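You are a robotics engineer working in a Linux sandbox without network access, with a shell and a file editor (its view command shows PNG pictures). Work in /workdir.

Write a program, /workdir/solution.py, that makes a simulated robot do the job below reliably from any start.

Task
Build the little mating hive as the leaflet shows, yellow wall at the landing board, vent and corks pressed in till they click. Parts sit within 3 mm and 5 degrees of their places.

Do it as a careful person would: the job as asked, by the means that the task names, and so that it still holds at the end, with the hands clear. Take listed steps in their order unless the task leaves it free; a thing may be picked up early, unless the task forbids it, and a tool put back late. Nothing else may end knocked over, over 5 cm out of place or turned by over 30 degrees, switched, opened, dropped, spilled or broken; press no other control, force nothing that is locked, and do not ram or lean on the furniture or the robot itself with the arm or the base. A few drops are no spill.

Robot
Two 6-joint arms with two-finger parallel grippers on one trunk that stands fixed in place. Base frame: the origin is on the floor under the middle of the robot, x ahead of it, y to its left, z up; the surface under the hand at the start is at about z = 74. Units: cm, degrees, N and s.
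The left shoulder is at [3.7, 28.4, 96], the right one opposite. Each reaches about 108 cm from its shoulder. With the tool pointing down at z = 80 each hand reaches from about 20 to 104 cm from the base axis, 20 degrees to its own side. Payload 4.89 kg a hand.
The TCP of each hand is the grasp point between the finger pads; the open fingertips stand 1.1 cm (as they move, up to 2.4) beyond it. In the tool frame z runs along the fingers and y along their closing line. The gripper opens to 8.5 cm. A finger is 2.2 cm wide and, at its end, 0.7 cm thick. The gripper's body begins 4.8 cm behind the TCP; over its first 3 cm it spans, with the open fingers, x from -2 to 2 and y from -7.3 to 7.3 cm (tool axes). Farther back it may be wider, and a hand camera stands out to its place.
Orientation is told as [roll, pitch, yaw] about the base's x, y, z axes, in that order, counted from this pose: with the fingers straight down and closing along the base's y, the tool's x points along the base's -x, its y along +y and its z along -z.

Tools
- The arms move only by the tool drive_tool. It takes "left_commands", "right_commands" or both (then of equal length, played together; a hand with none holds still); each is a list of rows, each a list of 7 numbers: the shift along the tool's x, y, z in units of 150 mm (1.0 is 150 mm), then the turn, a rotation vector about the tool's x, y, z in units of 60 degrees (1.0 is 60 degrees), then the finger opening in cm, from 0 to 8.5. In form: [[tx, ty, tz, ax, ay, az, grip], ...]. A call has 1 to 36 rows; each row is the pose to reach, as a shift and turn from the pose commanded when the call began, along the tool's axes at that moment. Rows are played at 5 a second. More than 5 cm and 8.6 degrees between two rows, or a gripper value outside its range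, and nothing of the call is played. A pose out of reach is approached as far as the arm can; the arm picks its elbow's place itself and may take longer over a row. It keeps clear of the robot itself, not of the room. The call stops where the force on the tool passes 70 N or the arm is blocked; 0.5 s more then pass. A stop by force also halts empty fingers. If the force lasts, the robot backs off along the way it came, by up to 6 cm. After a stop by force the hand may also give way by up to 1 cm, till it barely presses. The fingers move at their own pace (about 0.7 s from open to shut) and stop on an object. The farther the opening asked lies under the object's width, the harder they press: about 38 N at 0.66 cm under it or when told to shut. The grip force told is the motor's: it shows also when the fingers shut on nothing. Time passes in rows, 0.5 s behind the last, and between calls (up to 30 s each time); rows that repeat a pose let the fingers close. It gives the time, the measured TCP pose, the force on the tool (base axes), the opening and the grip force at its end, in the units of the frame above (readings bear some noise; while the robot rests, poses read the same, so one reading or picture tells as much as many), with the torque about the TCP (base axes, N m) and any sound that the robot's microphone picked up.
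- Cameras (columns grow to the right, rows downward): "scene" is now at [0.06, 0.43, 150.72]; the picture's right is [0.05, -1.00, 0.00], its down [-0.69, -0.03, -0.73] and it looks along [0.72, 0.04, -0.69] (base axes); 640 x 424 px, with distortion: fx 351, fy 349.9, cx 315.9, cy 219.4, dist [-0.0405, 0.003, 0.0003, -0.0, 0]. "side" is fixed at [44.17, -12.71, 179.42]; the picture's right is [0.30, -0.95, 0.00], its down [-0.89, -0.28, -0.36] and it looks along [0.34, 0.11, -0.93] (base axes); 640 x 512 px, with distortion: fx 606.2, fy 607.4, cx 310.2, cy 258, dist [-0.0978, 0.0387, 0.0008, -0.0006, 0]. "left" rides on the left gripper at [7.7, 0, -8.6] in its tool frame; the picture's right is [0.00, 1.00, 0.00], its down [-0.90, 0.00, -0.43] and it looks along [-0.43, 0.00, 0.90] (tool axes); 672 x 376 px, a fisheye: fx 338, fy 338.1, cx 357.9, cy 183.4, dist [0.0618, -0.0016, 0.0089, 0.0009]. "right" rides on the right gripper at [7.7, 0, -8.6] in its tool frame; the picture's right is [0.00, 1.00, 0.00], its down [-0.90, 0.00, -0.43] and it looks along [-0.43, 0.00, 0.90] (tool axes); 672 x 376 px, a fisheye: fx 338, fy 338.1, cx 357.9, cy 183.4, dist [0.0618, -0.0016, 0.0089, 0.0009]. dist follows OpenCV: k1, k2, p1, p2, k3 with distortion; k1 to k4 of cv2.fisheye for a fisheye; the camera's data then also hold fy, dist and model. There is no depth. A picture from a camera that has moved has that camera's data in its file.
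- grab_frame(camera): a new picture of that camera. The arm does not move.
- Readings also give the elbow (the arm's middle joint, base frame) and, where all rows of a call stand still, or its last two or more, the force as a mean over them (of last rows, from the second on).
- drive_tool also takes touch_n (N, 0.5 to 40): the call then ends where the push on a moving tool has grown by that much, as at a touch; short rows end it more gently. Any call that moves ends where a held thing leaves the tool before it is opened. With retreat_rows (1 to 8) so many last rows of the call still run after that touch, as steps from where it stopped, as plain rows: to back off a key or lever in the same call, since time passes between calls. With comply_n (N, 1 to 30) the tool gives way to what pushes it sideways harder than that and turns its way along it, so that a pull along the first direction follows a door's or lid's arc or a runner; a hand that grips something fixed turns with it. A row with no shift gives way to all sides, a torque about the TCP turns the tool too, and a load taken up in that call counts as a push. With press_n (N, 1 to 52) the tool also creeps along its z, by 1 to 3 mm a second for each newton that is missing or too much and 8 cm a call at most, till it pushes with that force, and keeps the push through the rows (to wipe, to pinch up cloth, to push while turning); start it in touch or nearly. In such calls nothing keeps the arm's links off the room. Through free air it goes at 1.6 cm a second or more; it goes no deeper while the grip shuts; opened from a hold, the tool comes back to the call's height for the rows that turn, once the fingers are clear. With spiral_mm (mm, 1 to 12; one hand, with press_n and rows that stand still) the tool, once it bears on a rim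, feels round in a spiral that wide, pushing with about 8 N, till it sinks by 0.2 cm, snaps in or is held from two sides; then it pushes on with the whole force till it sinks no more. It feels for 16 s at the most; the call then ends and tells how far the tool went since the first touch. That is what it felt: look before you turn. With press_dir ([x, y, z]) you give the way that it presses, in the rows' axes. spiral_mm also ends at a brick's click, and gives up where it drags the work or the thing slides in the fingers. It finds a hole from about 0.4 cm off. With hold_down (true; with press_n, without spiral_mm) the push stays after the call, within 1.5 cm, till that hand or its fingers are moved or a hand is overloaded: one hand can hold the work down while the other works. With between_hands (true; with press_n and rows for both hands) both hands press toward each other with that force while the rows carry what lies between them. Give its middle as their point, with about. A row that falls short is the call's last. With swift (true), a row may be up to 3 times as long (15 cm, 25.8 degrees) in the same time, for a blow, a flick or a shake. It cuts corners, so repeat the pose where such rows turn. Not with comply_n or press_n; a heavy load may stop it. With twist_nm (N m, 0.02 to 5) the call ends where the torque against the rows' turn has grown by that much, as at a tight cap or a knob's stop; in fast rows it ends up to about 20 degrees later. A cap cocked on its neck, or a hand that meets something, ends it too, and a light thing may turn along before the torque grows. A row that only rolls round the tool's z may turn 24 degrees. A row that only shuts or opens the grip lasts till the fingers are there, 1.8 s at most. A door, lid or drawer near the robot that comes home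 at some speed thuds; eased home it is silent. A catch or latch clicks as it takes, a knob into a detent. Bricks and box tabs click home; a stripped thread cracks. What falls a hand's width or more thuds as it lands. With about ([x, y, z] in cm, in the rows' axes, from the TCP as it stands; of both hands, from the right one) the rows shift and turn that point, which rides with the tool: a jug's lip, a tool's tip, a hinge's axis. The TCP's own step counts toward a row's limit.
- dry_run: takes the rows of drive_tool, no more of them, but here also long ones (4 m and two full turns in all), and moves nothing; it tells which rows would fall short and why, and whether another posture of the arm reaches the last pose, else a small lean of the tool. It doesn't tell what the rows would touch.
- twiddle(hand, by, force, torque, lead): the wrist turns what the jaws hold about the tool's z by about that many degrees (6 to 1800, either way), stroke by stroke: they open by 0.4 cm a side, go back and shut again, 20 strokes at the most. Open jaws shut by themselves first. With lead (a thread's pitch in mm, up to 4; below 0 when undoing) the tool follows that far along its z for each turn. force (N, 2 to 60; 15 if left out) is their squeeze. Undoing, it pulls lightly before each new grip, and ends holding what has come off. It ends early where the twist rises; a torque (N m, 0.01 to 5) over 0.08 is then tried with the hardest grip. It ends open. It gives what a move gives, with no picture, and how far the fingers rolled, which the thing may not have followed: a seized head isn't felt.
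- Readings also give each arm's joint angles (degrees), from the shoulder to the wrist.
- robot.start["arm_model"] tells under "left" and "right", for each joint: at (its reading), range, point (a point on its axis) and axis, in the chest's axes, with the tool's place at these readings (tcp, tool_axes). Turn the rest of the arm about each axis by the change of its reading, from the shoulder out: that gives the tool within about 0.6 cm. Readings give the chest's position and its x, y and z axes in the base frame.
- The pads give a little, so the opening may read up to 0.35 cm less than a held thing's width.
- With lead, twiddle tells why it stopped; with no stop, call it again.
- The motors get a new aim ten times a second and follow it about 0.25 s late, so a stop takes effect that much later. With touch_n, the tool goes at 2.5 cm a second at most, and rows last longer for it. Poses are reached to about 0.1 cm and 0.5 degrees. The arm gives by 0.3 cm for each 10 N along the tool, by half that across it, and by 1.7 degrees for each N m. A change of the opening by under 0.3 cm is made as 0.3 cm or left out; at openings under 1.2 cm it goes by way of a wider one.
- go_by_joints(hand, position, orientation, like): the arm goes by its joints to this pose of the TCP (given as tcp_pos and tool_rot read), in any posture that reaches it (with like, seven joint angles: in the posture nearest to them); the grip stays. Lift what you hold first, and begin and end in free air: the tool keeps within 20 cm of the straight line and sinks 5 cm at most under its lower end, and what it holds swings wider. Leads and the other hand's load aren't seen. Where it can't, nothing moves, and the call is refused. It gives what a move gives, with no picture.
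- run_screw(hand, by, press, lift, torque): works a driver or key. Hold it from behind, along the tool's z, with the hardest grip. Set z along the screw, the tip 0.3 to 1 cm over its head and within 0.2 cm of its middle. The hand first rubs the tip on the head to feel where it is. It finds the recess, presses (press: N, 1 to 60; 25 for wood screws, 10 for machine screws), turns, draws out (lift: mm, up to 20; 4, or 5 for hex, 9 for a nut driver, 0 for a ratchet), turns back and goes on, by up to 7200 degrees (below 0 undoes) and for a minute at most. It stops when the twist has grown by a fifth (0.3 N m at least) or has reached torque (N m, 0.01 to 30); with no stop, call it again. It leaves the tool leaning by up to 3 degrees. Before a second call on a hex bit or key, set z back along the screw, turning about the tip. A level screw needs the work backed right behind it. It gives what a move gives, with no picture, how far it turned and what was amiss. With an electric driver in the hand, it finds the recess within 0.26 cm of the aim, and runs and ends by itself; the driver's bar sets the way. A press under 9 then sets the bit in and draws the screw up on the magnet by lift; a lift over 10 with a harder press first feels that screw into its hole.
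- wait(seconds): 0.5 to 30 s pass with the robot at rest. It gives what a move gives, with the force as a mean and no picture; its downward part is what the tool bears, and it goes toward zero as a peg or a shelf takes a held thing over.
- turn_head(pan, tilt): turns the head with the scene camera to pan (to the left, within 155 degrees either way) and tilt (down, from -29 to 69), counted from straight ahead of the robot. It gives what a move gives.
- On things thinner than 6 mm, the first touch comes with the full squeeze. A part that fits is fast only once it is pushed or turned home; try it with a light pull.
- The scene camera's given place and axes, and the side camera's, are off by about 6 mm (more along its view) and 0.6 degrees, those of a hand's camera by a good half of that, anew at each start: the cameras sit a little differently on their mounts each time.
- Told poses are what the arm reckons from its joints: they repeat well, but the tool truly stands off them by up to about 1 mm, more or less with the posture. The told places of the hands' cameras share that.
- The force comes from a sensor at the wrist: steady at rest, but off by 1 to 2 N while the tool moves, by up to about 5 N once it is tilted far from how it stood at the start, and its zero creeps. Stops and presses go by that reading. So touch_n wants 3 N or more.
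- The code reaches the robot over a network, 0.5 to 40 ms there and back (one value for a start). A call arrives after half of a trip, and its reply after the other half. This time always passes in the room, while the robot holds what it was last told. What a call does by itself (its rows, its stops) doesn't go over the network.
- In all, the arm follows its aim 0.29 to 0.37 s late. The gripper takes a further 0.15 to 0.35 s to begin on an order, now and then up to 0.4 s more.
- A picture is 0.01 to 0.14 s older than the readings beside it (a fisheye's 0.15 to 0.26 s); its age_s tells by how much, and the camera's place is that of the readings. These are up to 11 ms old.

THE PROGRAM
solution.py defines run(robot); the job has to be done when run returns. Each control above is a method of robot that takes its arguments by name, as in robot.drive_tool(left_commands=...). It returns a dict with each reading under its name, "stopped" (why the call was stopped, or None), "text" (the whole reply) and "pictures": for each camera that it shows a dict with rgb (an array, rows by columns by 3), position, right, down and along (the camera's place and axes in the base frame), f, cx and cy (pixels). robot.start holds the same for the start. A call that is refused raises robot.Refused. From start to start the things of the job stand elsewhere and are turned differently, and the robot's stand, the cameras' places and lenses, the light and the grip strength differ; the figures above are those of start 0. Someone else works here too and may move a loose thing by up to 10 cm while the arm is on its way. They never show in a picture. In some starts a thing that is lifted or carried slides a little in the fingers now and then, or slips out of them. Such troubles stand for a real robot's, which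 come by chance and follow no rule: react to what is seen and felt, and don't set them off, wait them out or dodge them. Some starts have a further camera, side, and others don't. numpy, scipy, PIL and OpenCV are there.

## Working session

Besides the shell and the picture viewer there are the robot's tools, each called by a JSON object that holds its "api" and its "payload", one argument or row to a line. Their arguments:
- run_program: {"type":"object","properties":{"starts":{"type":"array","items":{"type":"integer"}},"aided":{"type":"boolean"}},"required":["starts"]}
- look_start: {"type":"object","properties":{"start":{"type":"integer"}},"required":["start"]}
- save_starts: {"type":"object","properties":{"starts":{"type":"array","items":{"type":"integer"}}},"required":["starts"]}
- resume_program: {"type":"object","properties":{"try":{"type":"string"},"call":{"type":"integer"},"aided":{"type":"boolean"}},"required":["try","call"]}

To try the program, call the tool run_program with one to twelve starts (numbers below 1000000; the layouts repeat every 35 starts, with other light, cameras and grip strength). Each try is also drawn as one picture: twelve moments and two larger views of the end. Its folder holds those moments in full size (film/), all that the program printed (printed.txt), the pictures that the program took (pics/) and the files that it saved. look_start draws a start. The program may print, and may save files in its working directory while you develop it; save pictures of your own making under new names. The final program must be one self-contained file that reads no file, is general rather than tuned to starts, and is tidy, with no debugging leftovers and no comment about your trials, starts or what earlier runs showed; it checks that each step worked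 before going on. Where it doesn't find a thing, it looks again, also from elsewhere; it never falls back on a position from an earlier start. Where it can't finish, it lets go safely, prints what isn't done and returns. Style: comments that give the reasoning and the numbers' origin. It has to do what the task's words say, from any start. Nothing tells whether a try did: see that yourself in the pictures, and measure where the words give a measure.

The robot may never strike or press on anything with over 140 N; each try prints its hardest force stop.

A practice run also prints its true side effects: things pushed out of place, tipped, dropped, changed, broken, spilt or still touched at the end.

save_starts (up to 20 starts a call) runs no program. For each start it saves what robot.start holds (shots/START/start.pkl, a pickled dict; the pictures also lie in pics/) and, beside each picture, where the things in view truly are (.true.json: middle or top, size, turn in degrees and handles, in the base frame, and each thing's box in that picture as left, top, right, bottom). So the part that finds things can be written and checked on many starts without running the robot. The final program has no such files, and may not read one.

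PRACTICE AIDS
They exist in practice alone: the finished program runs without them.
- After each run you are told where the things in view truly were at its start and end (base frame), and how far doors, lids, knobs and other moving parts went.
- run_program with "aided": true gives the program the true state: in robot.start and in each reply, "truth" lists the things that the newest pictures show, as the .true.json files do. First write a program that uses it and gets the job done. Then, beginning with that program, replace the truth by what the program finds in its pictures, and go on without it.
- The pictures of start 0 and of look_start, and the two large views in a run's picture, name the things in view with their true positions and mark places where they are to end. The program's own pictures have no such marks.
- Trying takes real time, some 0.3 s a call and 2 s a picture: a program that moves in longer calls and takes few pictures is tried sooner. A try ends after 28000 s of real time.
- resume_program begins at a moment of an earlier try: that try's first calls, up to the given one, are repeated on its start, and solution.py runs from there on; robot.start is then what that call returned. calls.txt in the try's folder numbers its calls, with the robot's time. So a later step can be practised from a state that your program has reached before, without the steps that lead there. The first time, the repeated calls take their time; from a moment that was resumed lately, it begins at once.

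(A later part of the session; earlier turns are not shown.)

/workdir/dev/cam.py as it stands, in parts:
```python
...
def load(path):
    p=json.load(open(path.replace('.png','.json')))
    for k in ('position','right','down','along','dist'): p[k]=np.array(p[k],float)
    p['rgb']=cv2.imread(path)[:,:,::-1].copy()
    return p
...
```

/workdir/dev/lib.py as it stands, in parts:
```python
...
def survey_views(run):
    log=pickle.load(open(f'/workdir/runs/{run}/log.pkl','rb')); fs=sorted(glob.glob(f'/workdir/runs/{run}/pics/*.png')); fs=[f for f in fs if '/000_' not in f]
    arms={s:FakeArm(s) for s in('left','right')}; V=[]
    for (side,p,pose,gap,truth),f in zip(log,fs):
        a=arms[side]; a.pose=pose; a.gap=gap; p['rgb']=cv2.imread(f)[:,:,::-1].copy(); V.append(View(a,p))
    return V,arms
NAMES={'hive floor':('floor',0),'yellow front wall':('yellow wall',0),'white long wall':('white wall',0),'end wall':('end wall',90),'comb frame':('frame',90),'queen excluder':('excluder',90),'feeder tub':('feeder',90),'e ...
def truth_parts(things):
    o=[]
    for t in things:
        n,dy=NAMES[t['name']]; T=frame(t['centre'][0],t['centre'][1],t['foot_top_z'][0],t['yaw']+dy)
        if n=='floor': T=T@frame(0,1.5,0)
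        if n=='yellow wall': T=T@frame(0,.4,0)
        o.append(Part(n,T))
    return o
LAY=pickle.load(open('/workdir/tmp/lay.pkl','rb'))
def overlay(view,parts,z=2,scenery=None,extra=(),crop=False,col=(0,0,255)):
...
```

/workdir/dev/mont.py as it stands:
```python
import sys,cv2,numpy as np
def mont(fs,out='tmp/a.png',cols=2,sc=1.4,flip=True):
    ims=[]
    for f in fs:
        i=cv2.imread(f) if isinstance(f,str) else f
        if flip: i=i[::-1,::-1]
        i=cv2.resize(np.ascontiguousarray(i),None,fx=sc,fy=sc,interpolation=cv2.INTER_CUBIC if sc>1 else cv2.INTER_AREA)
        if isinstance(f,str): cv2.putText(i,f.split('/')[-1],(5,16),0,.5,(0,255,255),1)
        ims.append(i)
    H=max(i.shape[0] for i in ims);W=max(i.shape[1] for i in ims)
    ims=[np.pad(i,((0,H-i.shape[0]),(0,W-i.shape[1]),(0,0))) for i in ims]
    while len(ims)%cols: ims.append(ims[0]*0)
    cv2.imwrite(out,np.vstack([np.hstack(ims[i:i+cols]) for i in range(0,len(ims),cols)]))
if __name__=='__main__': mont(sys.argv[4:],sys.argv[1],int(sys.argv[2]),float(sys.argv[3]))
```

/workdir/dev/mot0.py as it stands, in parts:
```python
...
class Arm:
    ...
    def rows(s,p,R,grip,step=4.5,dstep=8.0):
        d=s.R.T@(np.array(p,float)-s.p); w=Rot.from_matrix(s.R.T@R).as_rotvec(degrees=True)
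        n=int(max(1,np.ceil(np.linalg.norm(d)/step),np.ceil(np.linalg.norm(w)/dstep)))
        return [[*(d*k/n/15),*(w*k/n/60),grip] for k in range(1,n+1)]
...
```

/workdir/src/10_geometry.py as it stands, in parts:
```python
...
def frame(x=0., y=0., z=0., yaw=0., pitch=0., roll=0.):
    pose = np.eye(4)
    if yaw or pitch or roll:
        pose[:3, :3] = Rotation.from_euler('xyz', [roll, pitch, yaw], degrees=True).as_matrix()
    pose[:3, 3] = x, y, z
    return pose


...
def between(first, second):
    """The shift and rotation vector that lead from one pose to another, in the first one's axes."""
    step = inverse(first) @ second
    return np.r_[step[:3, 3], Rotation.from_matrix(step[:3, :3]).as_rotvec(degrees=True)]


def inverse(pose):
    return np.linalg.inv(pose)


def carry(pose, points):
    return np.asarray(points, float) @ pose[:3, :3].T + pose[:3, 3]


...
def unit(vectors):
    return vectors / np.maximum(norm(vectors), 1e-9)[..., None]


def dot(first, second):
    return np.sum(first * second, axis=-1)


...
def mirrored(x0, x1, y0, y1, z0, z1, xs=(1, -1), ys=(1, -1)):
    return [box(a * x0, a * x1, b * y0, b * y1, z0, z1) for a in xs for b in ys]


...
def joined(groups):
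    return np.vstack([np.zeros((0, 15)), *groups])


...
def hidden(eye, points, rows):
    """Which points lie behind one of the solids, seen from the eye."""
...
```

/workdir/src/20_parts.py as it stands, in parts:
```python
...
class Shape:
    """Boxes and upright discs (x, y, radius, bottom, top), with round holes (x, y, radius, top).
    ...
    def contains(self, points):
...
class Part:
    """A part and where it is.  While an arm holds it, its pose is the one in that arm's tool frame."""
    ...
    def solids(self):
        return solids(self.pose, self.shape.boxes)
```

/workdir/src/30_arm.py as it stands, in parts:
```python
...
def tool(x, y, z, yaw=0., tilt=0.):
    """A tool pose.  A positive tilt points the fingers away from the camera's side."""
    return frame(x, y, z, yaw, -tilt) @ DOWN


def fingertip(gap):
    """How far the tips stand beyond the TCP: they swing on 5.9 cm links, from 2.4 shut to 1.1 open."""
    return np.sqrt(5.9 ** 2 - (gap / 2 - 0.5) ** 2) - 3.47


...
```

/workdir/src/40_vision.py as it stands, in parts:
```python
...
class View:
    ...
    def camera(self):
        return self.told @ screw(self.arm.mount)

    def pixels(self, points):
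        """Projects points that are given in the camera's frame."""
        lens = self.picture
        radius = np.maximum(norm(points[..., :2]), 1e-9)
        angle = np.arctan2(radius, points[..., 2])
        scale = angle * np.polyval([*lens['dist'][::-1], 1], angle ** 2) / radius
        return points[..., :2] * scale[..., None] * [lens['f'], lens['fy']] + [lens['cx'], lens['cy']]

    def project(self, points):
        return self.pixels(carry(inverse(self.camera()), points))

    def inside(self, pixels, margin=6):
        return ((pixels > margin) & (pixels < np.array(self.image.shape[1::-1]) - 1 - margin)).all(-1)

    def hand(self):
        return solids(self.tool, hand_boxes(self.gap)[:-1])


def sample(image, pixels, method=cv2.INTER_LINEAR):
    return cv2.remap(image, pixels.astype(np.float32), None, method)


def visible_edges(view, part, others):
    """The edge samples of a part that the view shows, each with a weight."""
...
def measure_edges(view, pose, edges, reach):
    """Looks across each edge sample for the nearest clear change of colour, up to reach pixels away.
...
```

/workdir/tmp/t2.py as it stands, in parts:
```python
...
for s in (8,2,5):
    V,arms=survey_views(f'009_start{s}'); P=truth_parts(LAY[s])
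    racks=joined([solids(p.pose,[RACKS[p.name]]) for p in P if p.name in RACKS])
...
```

View /workdir/tmp/a.png

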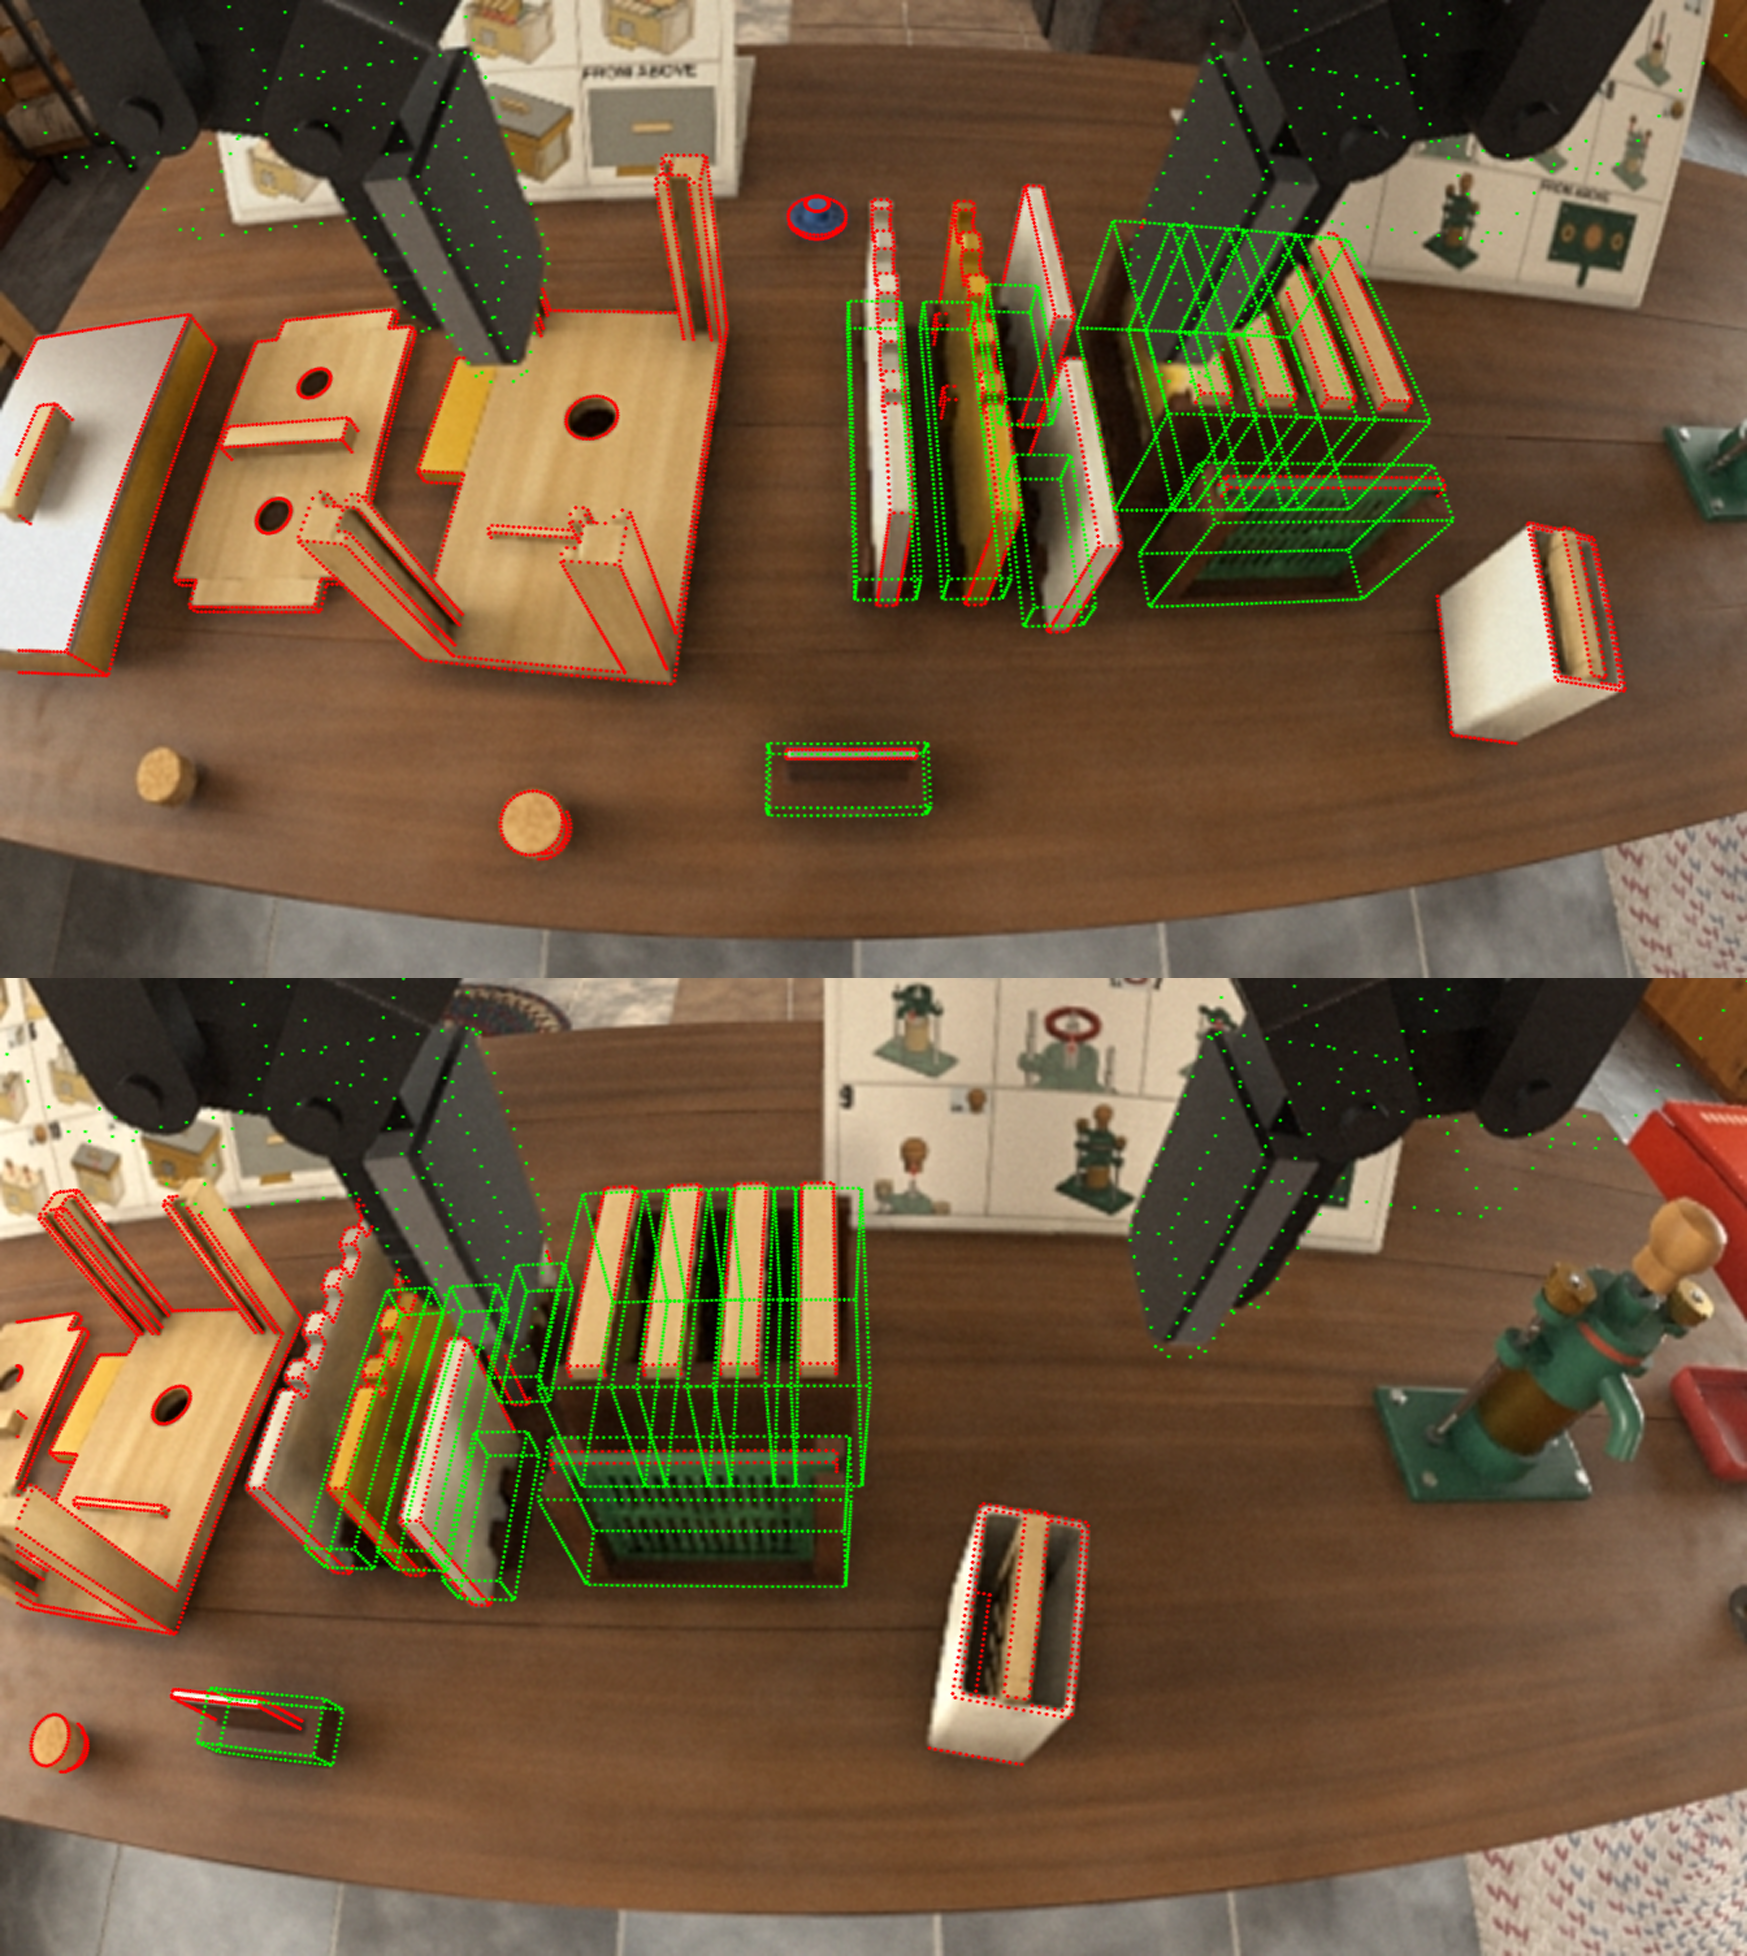

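```bash
cd /workdir; cat > tmp/t3.py <<'E'
from lib import *
# linearised lens check: regress the residual offsets on cx, cy, f, k1 together with mounts and parts
out=[];cal={}
for s in range(12):
    V,arms=survey_views(f'009_start{s}'); P=truth_parts(LAY[s])
    racks=joined([solids(p.pose,[RACKS[p.name]]) for p in P if p.name in RACKS])
    def scen(v,p): return joined([v.hand(),racks]+[solids(q.pose,q.shape.opaque) for q in P if q is not p])
    A=list(arms.values())
    fit(V,{p:(.03,.03,.02,.02,.02,.4) for p in P},scen,A,reaches=(7,6,4,2.5,1.5,1.5))
    cal[s]=({k:a.mount for k,a in arms.items()},[(p.name,p.pose) for p in P])
    J=[];r=[];w=[];vw=[]
    for iv,v in enumerate(V):
        for ip,p in enumerate(P):
            e,wt=visible_edges(v,p,scen(v,p))
            if not len(e): continue
            off,c,pl,sl=measure_edges(v,p.pose,e,1.5)
            px=v.pixels(pl); t=unit(v.pixels(pl+.01*e[:,1]@(inverse(v.camera())@p.pose)[:3,:3].T)-px); n=t[:,::-1]*[1,-1]
            d=px-[357.9,183.4]; rows=np.zeros((len(e),20+6*len(P))); k=10*A.index(v.arm)
            rows[:,k:k+10]=np.c_[-sl,-np.radians(np.cross(pl,sl)),n,dot(n,d)/338,dot(n,d)*dot(d,d)/338**3]
            own=sl@(inverse(v.camera())@p.pose)[:3,:3]; rows[:,20+6*ip:26+6*ip]=np.c_[own,np.radians(np.cross(e[:,0],own))]
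            J.append(rows);r.append(off);w.append(wt*np.clip((c-2)/12,0,1)/(1+(off/.45)**2))
    J=np.vstack(J);r=np.concatenate(r);w=np.concatenate(w)
    pr=np.r_[[.3]*6+[5]*4,[.3]*6+[5]*4,np.tile([.03,.03,.02,.02,.02,.4],len(P))]**-2.
    x=np.linalg.solve((J.T*w)@J+np.diag(pr),(J.T*w)@r)
    print(s,A[0].mount,x[6:10],A[1].mount,x[16:20],np.median(abs(r[w>.05])).round(2)); out+=[np.r_[A[0].mount,x[6:10]],np.r_[A[1].mount,x[16:20]]]
print(np.mean(out,0),np.std(out,0)); pickle.dump(cal,open('tmp/cal12.pkl','wb'))
E
./py tmp/t3.py
```

```text
0 [ 0.39 -0.06  0.22 -0.08 -0.19  0.14] [-0.32  1.48  0.55  0.04] [-0.02  0.17  0.01  0.01  0.04 -0.22] [ 0.4   0.28 -0.2   0.05] 0.31
1 [ 0.29  0.3   0.18  0.05  0.14 -0.13] [-0.59  0.57  0.82 -0.15] [ 0.39  0.42 -0.66  0.19  0.16 -0.03] [ 0.58  0.09  0.15 -0.02] 0.24
2 [ 0.05  0.24 -0.35 -0.02  0.24 -0.08] [-1.64  1.11  0.83 -0.19] [ 0.08  0.29 -0.17 -0.17  0.25  0.21] [ 0.02 -0.32  0.5  -0.15] 0.3
3 [ 0.1   0.17 -0.13 -0.14 -0.1  -0.17] [-1.12  0.42  0.94 -0.27] [ 0.02 -0.02  0.69  0.04  0.   -0.14] [-0.42 -0.18  0.54 -0.16] 0.28
4 [-0.3   0.26  0.04 -0.11 -0.26 -0.22] [-1.11  0.18  0.07  0.02] [-0.08 -0.16  0.65 -0.15 -0.28 -0.19] [ 0.05 -0.27  0.88 -0.03] 0.33
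5 [-0.1   0.37  0.12  0.14  0.21 -0.04] [-0.4   0.74  0.87 -0.24] [-0.   -0.16 -0.32  0.06  0.3   0.14] [ 0.5   0.12  0.14 -0.05] 0.3
6 [-0.08  0.07  0.26 -0.91 -0.25  0.01] [-0.43  0.1   0.12 -0.15] [-0.05  0.06 -0.27  0.33  0.2   0.1 ] [ 0.03 -0.32  0.14  0.1 ] 0.37
7 [ 0.14 -0.25  0.39  0.23 -0.2  -0.03] [-0.22  0.29  0.1  -0.23] [-0.14  0.27 -0.34  0.11  0.    0.2 ] [-0.7   0.26  1.07 -0.03] 0.35
8 [ 0.28 -0.07  0.37 -0.07  0.27  0.07] [-0.37  0.73  0.82 -0.13] [ 0.31  0.19  0.15 -0.03  0.12  0.02] [-0.17 -0.47  0.22 -0.18] 0.28
9 [ 0.21  0.01  0.23  0.19 -0.17 -0.28] [-1.86 -0.04  0.44 -0.18] [-0.35  0.3  -0.16  0.21  0.35  0.14] [ 0.08  0.13  0.59 -0.15] 0.26
10 [ 0.54 -0.13 -0.08  0.07 -0.27 -0.02] [-0.46  0.47  1.59 -0.42] [ 0.09  0.41 -0.45  0.02 -0.2  -0.34] [0.48 0.16 0.64 0.03] 0.31
11 [ 0.    0.15  0.14 -0.09 -0.09 -0.05] [-0.65  0.75  1.32 -0.21] [-0.12  0.64  0.04 -0.25 -0.05  0.17] [ 0.39 -0.02  0.4  -0.2 ] 0.32
[ 0.07  0.14  0.02 -0.02  0.01 -0.03 -0.33  0.26  0.56 -0.12] [0.21 0.21 0.33 0.23 0.2  0.15 0.63 0.46 0.43 0.12]
```

```bash
cd /workdir; cat > tmp/t4.py <<'E'
from lib import *
cal=pickle.load(open('tmp/cal12.pkl','rb'))
def pads(gap,th=.65,w=1.1,L=3.7,dt=0,dg=0):
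    i,t=gap/2+dg,fingertip(gap)+dt
    s=Shape(mirrored(-w,w,i,i+th,t-L,t,xs=(1,)),spacing=.1)
    e=s.edges; s.edges=e[(e[:,0,2]<t-.45)&(e[:,0,2]>t-L+.01)|((abs(e[:,1,0])>.5)&(abs(e[:,0,0])<.6)&(e[:,0,2]>t-.01))]; return s
ims=[]
for kw in ({},dict(th=.6),dict(th=.55),dict(th=.7),dict(dg=.03),dict(dg=-.03),dict(w=1.15),dict(w=1.05)):
  O=[]
  for s in range(12):
    V,arms=survey_views(f'009_start{s}')
    for k,a in arms.items():
        a.mount=cal[s][0][k]; vs=[v for v in V if v.arm is a]
        p=Part('pads',np.eye(4),pads(vs[0].gap,**kw),a)
        fit(vs,{p:(.3,.3,.3,.02,.02,.5)},lambda v,q:joined([]),reaches=(6,4,2.5,1.5,1.5))
        O.append(np.r_[between(np.eye(4),p.pose),p.support])
        if not kw and s in(0,4,6): ims.append(overlay(vs[0],[p],2.6,lambda v,q:joined([]))[520:920,330:1600])
  print(kw,np.mean(O,0),np.std(O,0))
  if not kw: print(np.array(O))
mont(ims,'tmp/a.png',1,.8,True)
E
./py tmp/t4.py
```

```text
{} [-0.03  0.08  0.04  0.   -0.   -0.11  0.56] [0.04 0.04 0.05 0.   0.   0.17 0.05]
[[-0.08  0.16  0.08  0.01  0.   -0.37  0.53]
 [-0.04  0.06  0.01  0.    0.   -0.08  0.56]
 [-0.05  0.11  0.02  0.   -0.   -0.29  0.58]
 [-0.07  0.09  0.05 -0.   -0.   -0.05  0.52]
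 [-0.09  0.14 -0.07  0.    0.    0.09  0.58]
 [-0.05  0.06  0.02 -0.   -0.    0.02  0.54]
 [-0.02  0.05 -0.04  0.   -0.   -0.18  0.58]
 [-0.04  0.05  0.08  0.   -0.   -0.1   0.53]
 [-0.04  0.06  0.01  0.   -0.   -0.31  0.6 ]
 [-0.07  0.04  0.09  0.    0.   -0.22  0.59]
 [-0.05  0.1   0.07  0.   -0.   -0.07  0.58]
 [-0.07  0.1   0.12  0.    0.   -0.    0.53]
 [ 0.07  0.1   0.03  0.   -0.   -0.15  0.55]
 [ 0.01  0.02  0.08  0.   -0.    0.03  0.67]
 [ 0.04  0.16  0.03  0.   -0.    0.02  0.51]
 [-0.06  0.04  0.07 -0.    0.    0.1   0.58]
 [ 0.    0.11  0.03  0.   -0.   -0.2   0.54]
 [ 0.01  0.08  0.04 -0.    0.   -0.27  0.5 ]
 [-0.04  0.03 -0.07  0.   -0.   -0.23  0.61]
 [-0.02 -0.    0.02  0.    0.   -0.15  0.63]
 [-0.02  0.09  0.12  0.    0.   -0.24  0.53]
 [-0.03  0.07  0.05 -0.    0.    0.29  0.43]
 [ 0.02  0.03  0.06  0.   -0.   -0.33  0.56]
 [-0.02  0.1   0.14 -0.    0.    0.14  0.51]]
{'th': 0.6} [ 0.05  0.08  0.04  0.   -0.   -0.17  0.4 ] [0.04 0.04 0.05 0.   0.   0.36 0.03]
{'th': 0.55} [ 0.14  0.08  0.04  0.   -0.   -0.03  0.45] [0.04 0.04 0.05 0.   0.   0.27 0.04]
{'th': 0.7} [-0.06  0.08  0.04  0.    0.    0.01  0.66] [0.04 0.04 0.05 0.   0.   0.25 0.09]
{'dg': 0.03} [-0.06  0.08  0.11  0.   -0.   -0.08  0.51] [0.05 0.04 0.05 0.   0.   0.51 0.05]
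{'dg': -0.03} [ 0.02  0.08 -0.02  0.   -0.   -0.06  0.6 ] [0.04 0.04 0.05 0.   0.   0.16 0.06]
{'w': 1.15} [-0.05  0.08  0.04  0.   -0.    0.01  0.62] [0.04 0.04 0.05 0.   0.   0.18 0.06]
{'w': 1.05} [ 0.04  0.08  0.04  0.   -0.   -0.1   0.42] [0.04 0.04 0.05 0.   0.   0.38 0.04]
```

View /workdir/tmp/a.png

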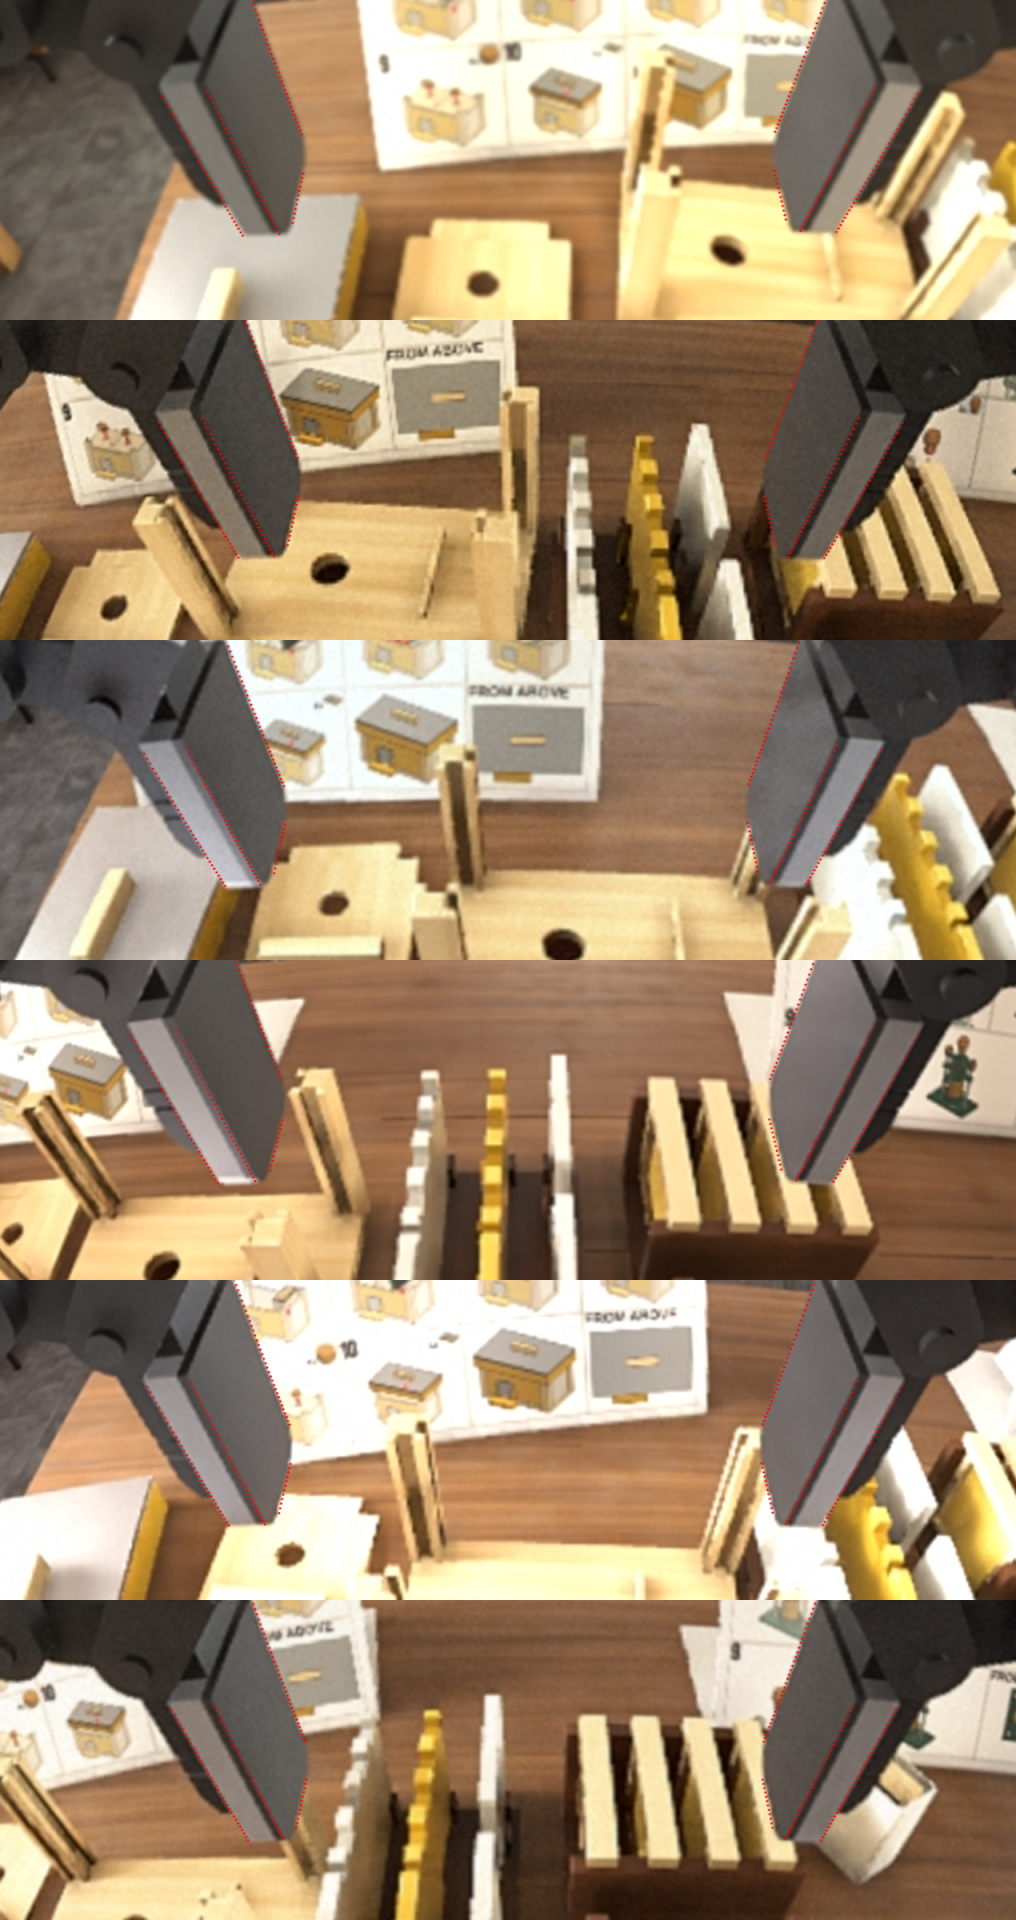

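```bash
cd /workdir; cat > tmp/t4.py <<'E'
from lib import *
cal=pickle.load(open('tmp/cal12.pkl','rb'))
def pads(gap,th=.75,w=1.1,L=3.75,dt=0,dg=0):
    i,t=gap/2+dg,fingertip(gap)+dt
    s=Shape(mirrored(-w,w,i,i+th,t-L,t,xs=(1,)),spacing=.1)
    x,y,z=s.edges[:,0].T; y=abs(y); ax=abs(s.edges[:,1]).argmax(1)
    s.edges=s.edges[((ax==2)&(z<t-.45)&((x<0)|(y>i+.1)))|((ax==0)&(abs(x)<.6)&(z>t-.01))|((ax==1)&(x>0)&(z<t-1)&(y>i+.2))]; return s
D=[survey_views(f'009_start{s}') for s in range(12)]
for kw in ({},dict(th=.7),dict(th=.8),dict(dg=.03),dict(dg=-.03),dict(w=1.15),dict(w=1.05),dict(L=3.7),dict(L=3.8),dict(dt=-.05),dict(dt=.05)):
  O=[]
  for s in range(12):
    V,arms=D[s]
    for k,a in arms.items():
        a.mount=cal[s][0][k]; vs=[v for v in V if v.arm is a]
        p=Part('pads',np.eye(4),pads(vs[0].gap,**kw),a)
        fit(vs,{p:(.3,.3,.3,.02,.02,.5)},lambda v,q:joined([]),reaches=(6,4,2.5,1.5,1.5))
        O.append(np.r_[between(np.eye(4),p.pose),p.support])
  print(kw,np.mean(O,0),np.std(O,0))
E
./py tmp/t4.py
```

```text
{} [-0.12  0.08  0.05  0.   -0.    0.09  0.64] [0.05 0.04 0.05 0.   0.   0.49 0.08]
{'th': 0.7} [-0.07  0.08  0.03  0.    0.    0.07  0.67] [0.05 0.04 0.05 0.   0.   0.43 0.1 ]
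{'th': 0.8} [-0.18  0.08  0.06  0.   -0.    0.16  0.5 ] [0.05 0.04 0.06 0.   0.   0.52 0.05]
{'dg': 0.03} [-0.15  0.08  0.11  0.    0.    0.2   0.65] [0.06 0.04 0.05 0.   0.   0.72 0.12]
{'dg': -0.03} [-0.08  0.08 -0.01  0.   -0.    0.01  0.6 ] [0.04 0.04 0.05 0.   0.   0.14 0.05]
{'w': 1.15} [-0.17  0.08  0.05  0.   -0.    0.03  0.49] [0.04 0.04 0.05 0.   0.   0.24 0.03]
{'w': 1.05} [-0.08  0.08  0.06  0.   -0.    0.07  0.61] [0.05 0.04 0.05 0.   0.   0.45 0.09]
{'L': 3.7} [-0.12  0.08  0.03  0.    0.    0.09  0.64] [0.05 0.04 0.05 0.   0.   0.5  0.08]
{'L': 3.8} [-0.11  0.08  0.06  0.   -0.    0.08  0.62] [0.05 0.04 0.06 0.   0.   0.49 0.08]
{'dt': -0.05} [-0.12  0.08  0.1   0.   -0.    0.09  0.64] [0.05 0.04 0.05 0.   0.   0.48 0.09]
{'dt': 0.05} [-0.12  0.08  0.    0.   -0.    0.09  0.64] [0.05 0.04 0.05 0.   0.   0.49 0.09]
```

```bash
cd /workdir; cat > tmp/t4.py <<'E'
from lib import *
from scipy.optimize import minimize
cal=pickle.load(open('tmp/cal12.pkl','rb'))
def pads(gap,th=.7,w=1.1,L=3.75,dt=0,dg=0):
    i,t=gap/2+dg,fingertip(gap)+dt
    s=Shape(mirrored(-w,w,i,i+th,t-L,t,xs=(1,)),spacing=.1)
    x,y,z=s.edges[:,0].T; y=abs(y); ax=abs(s.edges[:,1]).argmax(1)
    g=np.select([(ax==2)&(z<t-.45)&(x<0)&(y<i+.1),(ax==2)&(z<t-.45)&(x>0)&(y>i+.1),(ax==0)&(abs(x)<.6)&(z>t-.01)&(y<i+.1),(ax==1)&(x>0)&(z<t-1)&(y>i+.2)],[1,2,3,4])
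    s.edges=s.edges[g>0]; s.g=g[g>0]; return s
D=[survey_views(f'009_start{s}') for s in range(12)]
R=[]
for s in range(12):
    V,arms=D[s]
    for k,a in arms.items():
        a.mount=cal[s][0][k]; vs=[v for v in V if v.arm is a]; sh=pads(vs[0].gap); row=[]
        for sg in(1,-1):
          for g in(1,2,3,4):
            e=sh.edges[(sh.g==g)&(sh.edges[:,0,1]*sg>0)]; o=[]
            for v in vs:
                T=v.tool@frame(0,.08,0); off,c,pl,sl=measure_edges(v,T,e,4); own=sl@(inverse(v.camera())@T)[:3,:3]
                d=np.array([0,sg,0]) if g<3 else np.array([0,0,1]); o+=list((off/(own@d))[c>4])
            row.append(np.median(o))
        R.append(row)
R=np.array(R); np.set_printoptions(precision=3); print(np.nanmedian(R,0),np.nanstd(R,0)); print(np.nanmedian((R[:,:4]+R[:,4:])/2,0),np.nanstd((R[:,:4]+R[:,4:])/2,0))
v=D[3][0][0]; cv2.imwrite('tmp/a.png',cv2.resize(v.picture['rgb'][215:376,130:330,::-1],None,fx=6,fy=6,interpolation=cv2.INTER_CUBIC))
E
./py tmp/t4.py
```

```text
[-0.048 -0.055  0.059 -0.042 -0.04  -0.041  0.05  -0.036] [0.043 0.046 0.099 0.05  0.045 0.05  0.108 0.05 ]
[-0.045 -0.053  0.055 -0.041] [0.019 0.032 0.053 0.049]
```

View /workdir/tmp/a.png

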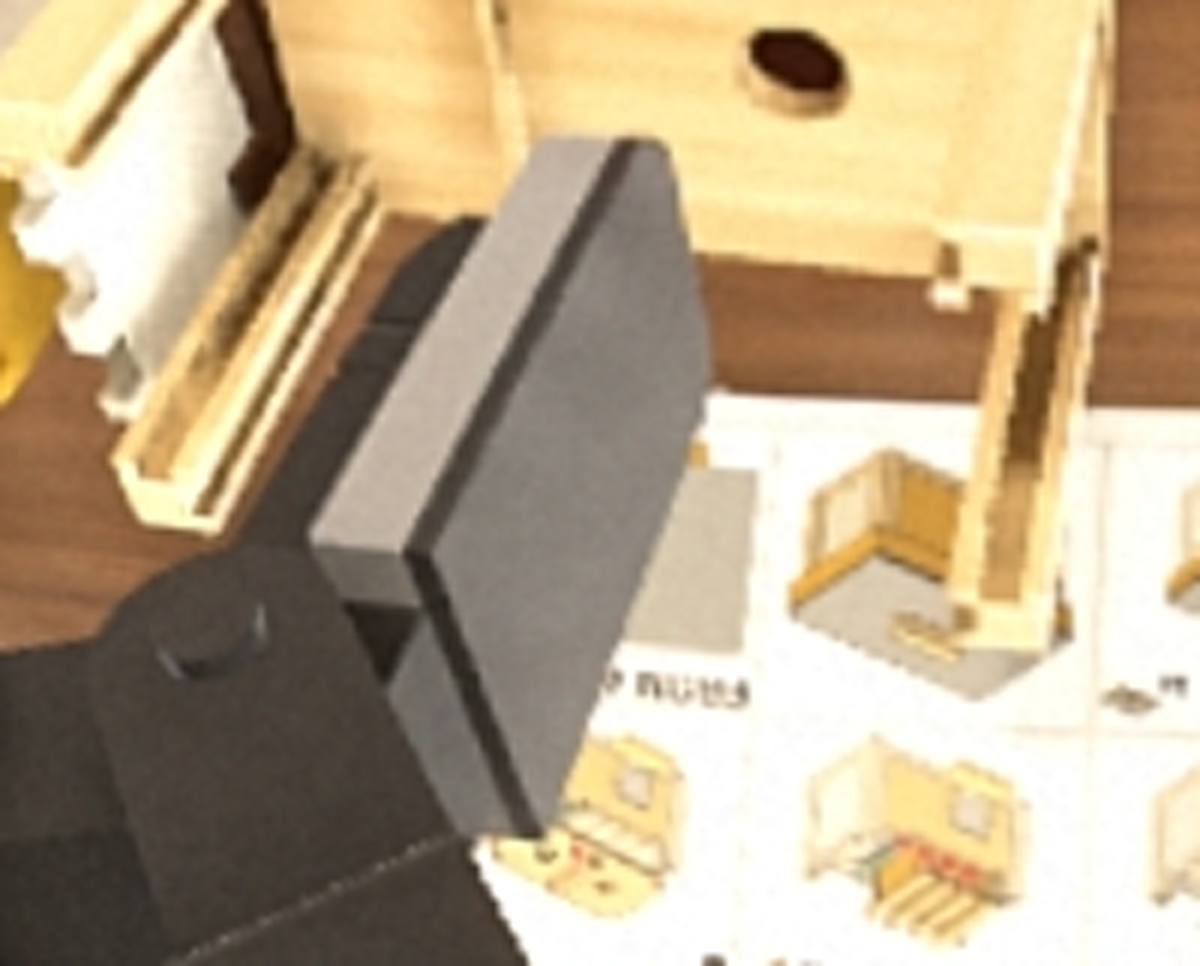

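```bash
cd /workdir; cat > tmp/t5.py <<'E'
from lib import *
cal=pickle.load(open('tmp/cal12.pkl','rb'))
rng=np.random.default_rng(0)
TOPS={'floor':1.6,'vent':2,'end wall':9.6,'yellow wall':9.6,'white wall':9.6,'gate':5.6,'feeder':8.8,'excluder':9.5,'frame':8.4,'crown board':.7,'cork':2,'roof':3.8}
S={}
for s in range(12):
    V,arms=survey_views(f'009_start{s}'); P=[Part(n,T) for n,T in cal[s][1]]
    racks=joined([solids(p.pose,[RACKS[p.name]]) for p in P if p.name in RACKS]); allb=joined([racks]+[solids(q.pose,q.shape.opaque) for q in P])
    for k,a in arms.items(): a.mount=cal[s][0][k]
    for v in V:
        eye=v.camera()[:3,3]; ob=joined([allb,v.hand()])
        for p in P+[None]:
            if p:
                z=TOPS[p.name]; q=rng.uniform(p.shape.low,p.shape.high,(300,3)); q[:,2]=z-.05
                ok=np.all([p.shape.contains(q+[dx,dy,0]) for dx,dy in((.1,0),(-.1,0),(0,.1),(0,-.1))],0); q=q[ok]; q[:,2]=z+.05; q=carry(p.pose,q)
            else: q=rng.uniform([63,-50,74.05],[98,48,74.05],(600,3))
            u=v.project(q); ok=v.inside(u)&~hidden(eye,q,ob)
            if ok.sum()<5: continue
            c=sample(v.image,u[ok][None])[0]; S.setdefault(p.name if p else 'table',[]).append(np.r_[np.median(c,0),s,v.arm.side=='left'])
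im=np.full((900,1800,3),255,np.uint8)
cols=dict(zip(S,[(0,140,255),(0,200,200),(200,200,200),(120,120,120),(0,80,160),(0,160,0),(255,150,150),(0,0,0),(100,100,255),(255,0,255),(255,0,0),(0,0,255),(40,40,90)]))
for n,c in S.items():
    c=np.array(c); L=np.log(c[:,:3]+8); a=L[:,0]-L[:,1]; b=L[:,1]-L[:,2]; y=c[:,:3].mean(1)
    print(n.ljust(12),len(c),'rg',np.percentile(a,[1,10,50,90,99]),'gb',np.percentile(b,[1,10,50,90,99]),'Y',np.percentile(y,[1,10,50,90,99]).round())
    for i in range(len(c)):
        cv2.circle(im,(int(500+a[i]*800),int(650-b[i]*450)),2,cols[n],-1); cv2.circle(im,(int(1000+y[i]*3),int(650-b[i]*450)),2,cols[n],-1)
for i,n in enumerate(cols): cv2.putText(im,n,(10,20+i*18),0,.6,cols[n],2)
cv2.imwrite('tmp/a.png',im)
E
./py tmp/t5.py
```

```text
floor        95 rg [0.02 0.09 0.17 0.22 0.32] gb [0.28 0.33 0.39 0.46 0.47] Y [138. 158. 182. 216. 228.]
yellow wall  84 rg [0.01 0.08 0.19 0.27 0.32] gb [0.32 0.46 0.8  1.04 1.17] Y [128. 145. 169. 202. 220.]
white wall   89 rg [0.   0.01 0.04 0.09 0.14] gb [0.01 0.05 0.11 0.18 0.24] Y [176. 189. 220. 245. 253.]
end wall     150 rg [-0.    0.    0.02  0.07  0.14] gb [0.   0.02 0.08 0.15 0.19] Y [182. 202. 229. 251. 254.]
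frame        285 rg [0.   0.01 0.12 0.19 0.24] gb [0.14 0.23 0.29 0.38 0.4 ] Y [156. 175. 201. 233. 243.]
excluder     64 rg [-0.5  -0.46 -0.37 -0.22 -0.11] gb [0.15 0.27 0.42 0.48 0.51] Y [ 79.  90. 109. 158. 181.]
gate         40 rg [0.01 0.02 0.06 0.1  0.17] gb [0.01 0.03 0.07 0.12 0.14] Y [125. 143. 176. 221. 237.]
crown board  79 rg [0.   0.06 0.16 0.21 0.29] gb [0.14 0.28 0.36 0.4  0.45] Y [140. 156. 187. 221. 242.]
roof         67 rg [-0.01  0.    0.04  0.09  0.16] gb [-0.    0.01  0.07  0.12  0.16] Y [135. 155. 192. 243. 255.]
vent         41 rg [-0.41 -0.39 -0.31 -0.14  0.07] gb [-0.4  -0.37 -0.32 -0.23  0.06] Y [ 97. 103. 131. 159. 173.]
cork         40 rg [0.01 0.13 0.21 0.26 0.34] gb [0.24 0.36 0.4  0.49 0.5 ] Y [141. 159. 185. 209. 234.]
table        96 rg [0.26 0.29 0.34 0.38 0.47] gb [0.29 0.33 0.39 0.45 0.48] Y [ 61.  70.  86. 109. 131.]
feeder       41 rg [-0.    0.02  0.07  0.12  0.19] gb [0.06 0.08 0.13 0.21 0.26] Y [107. 134. 183. 209. 232.]
```

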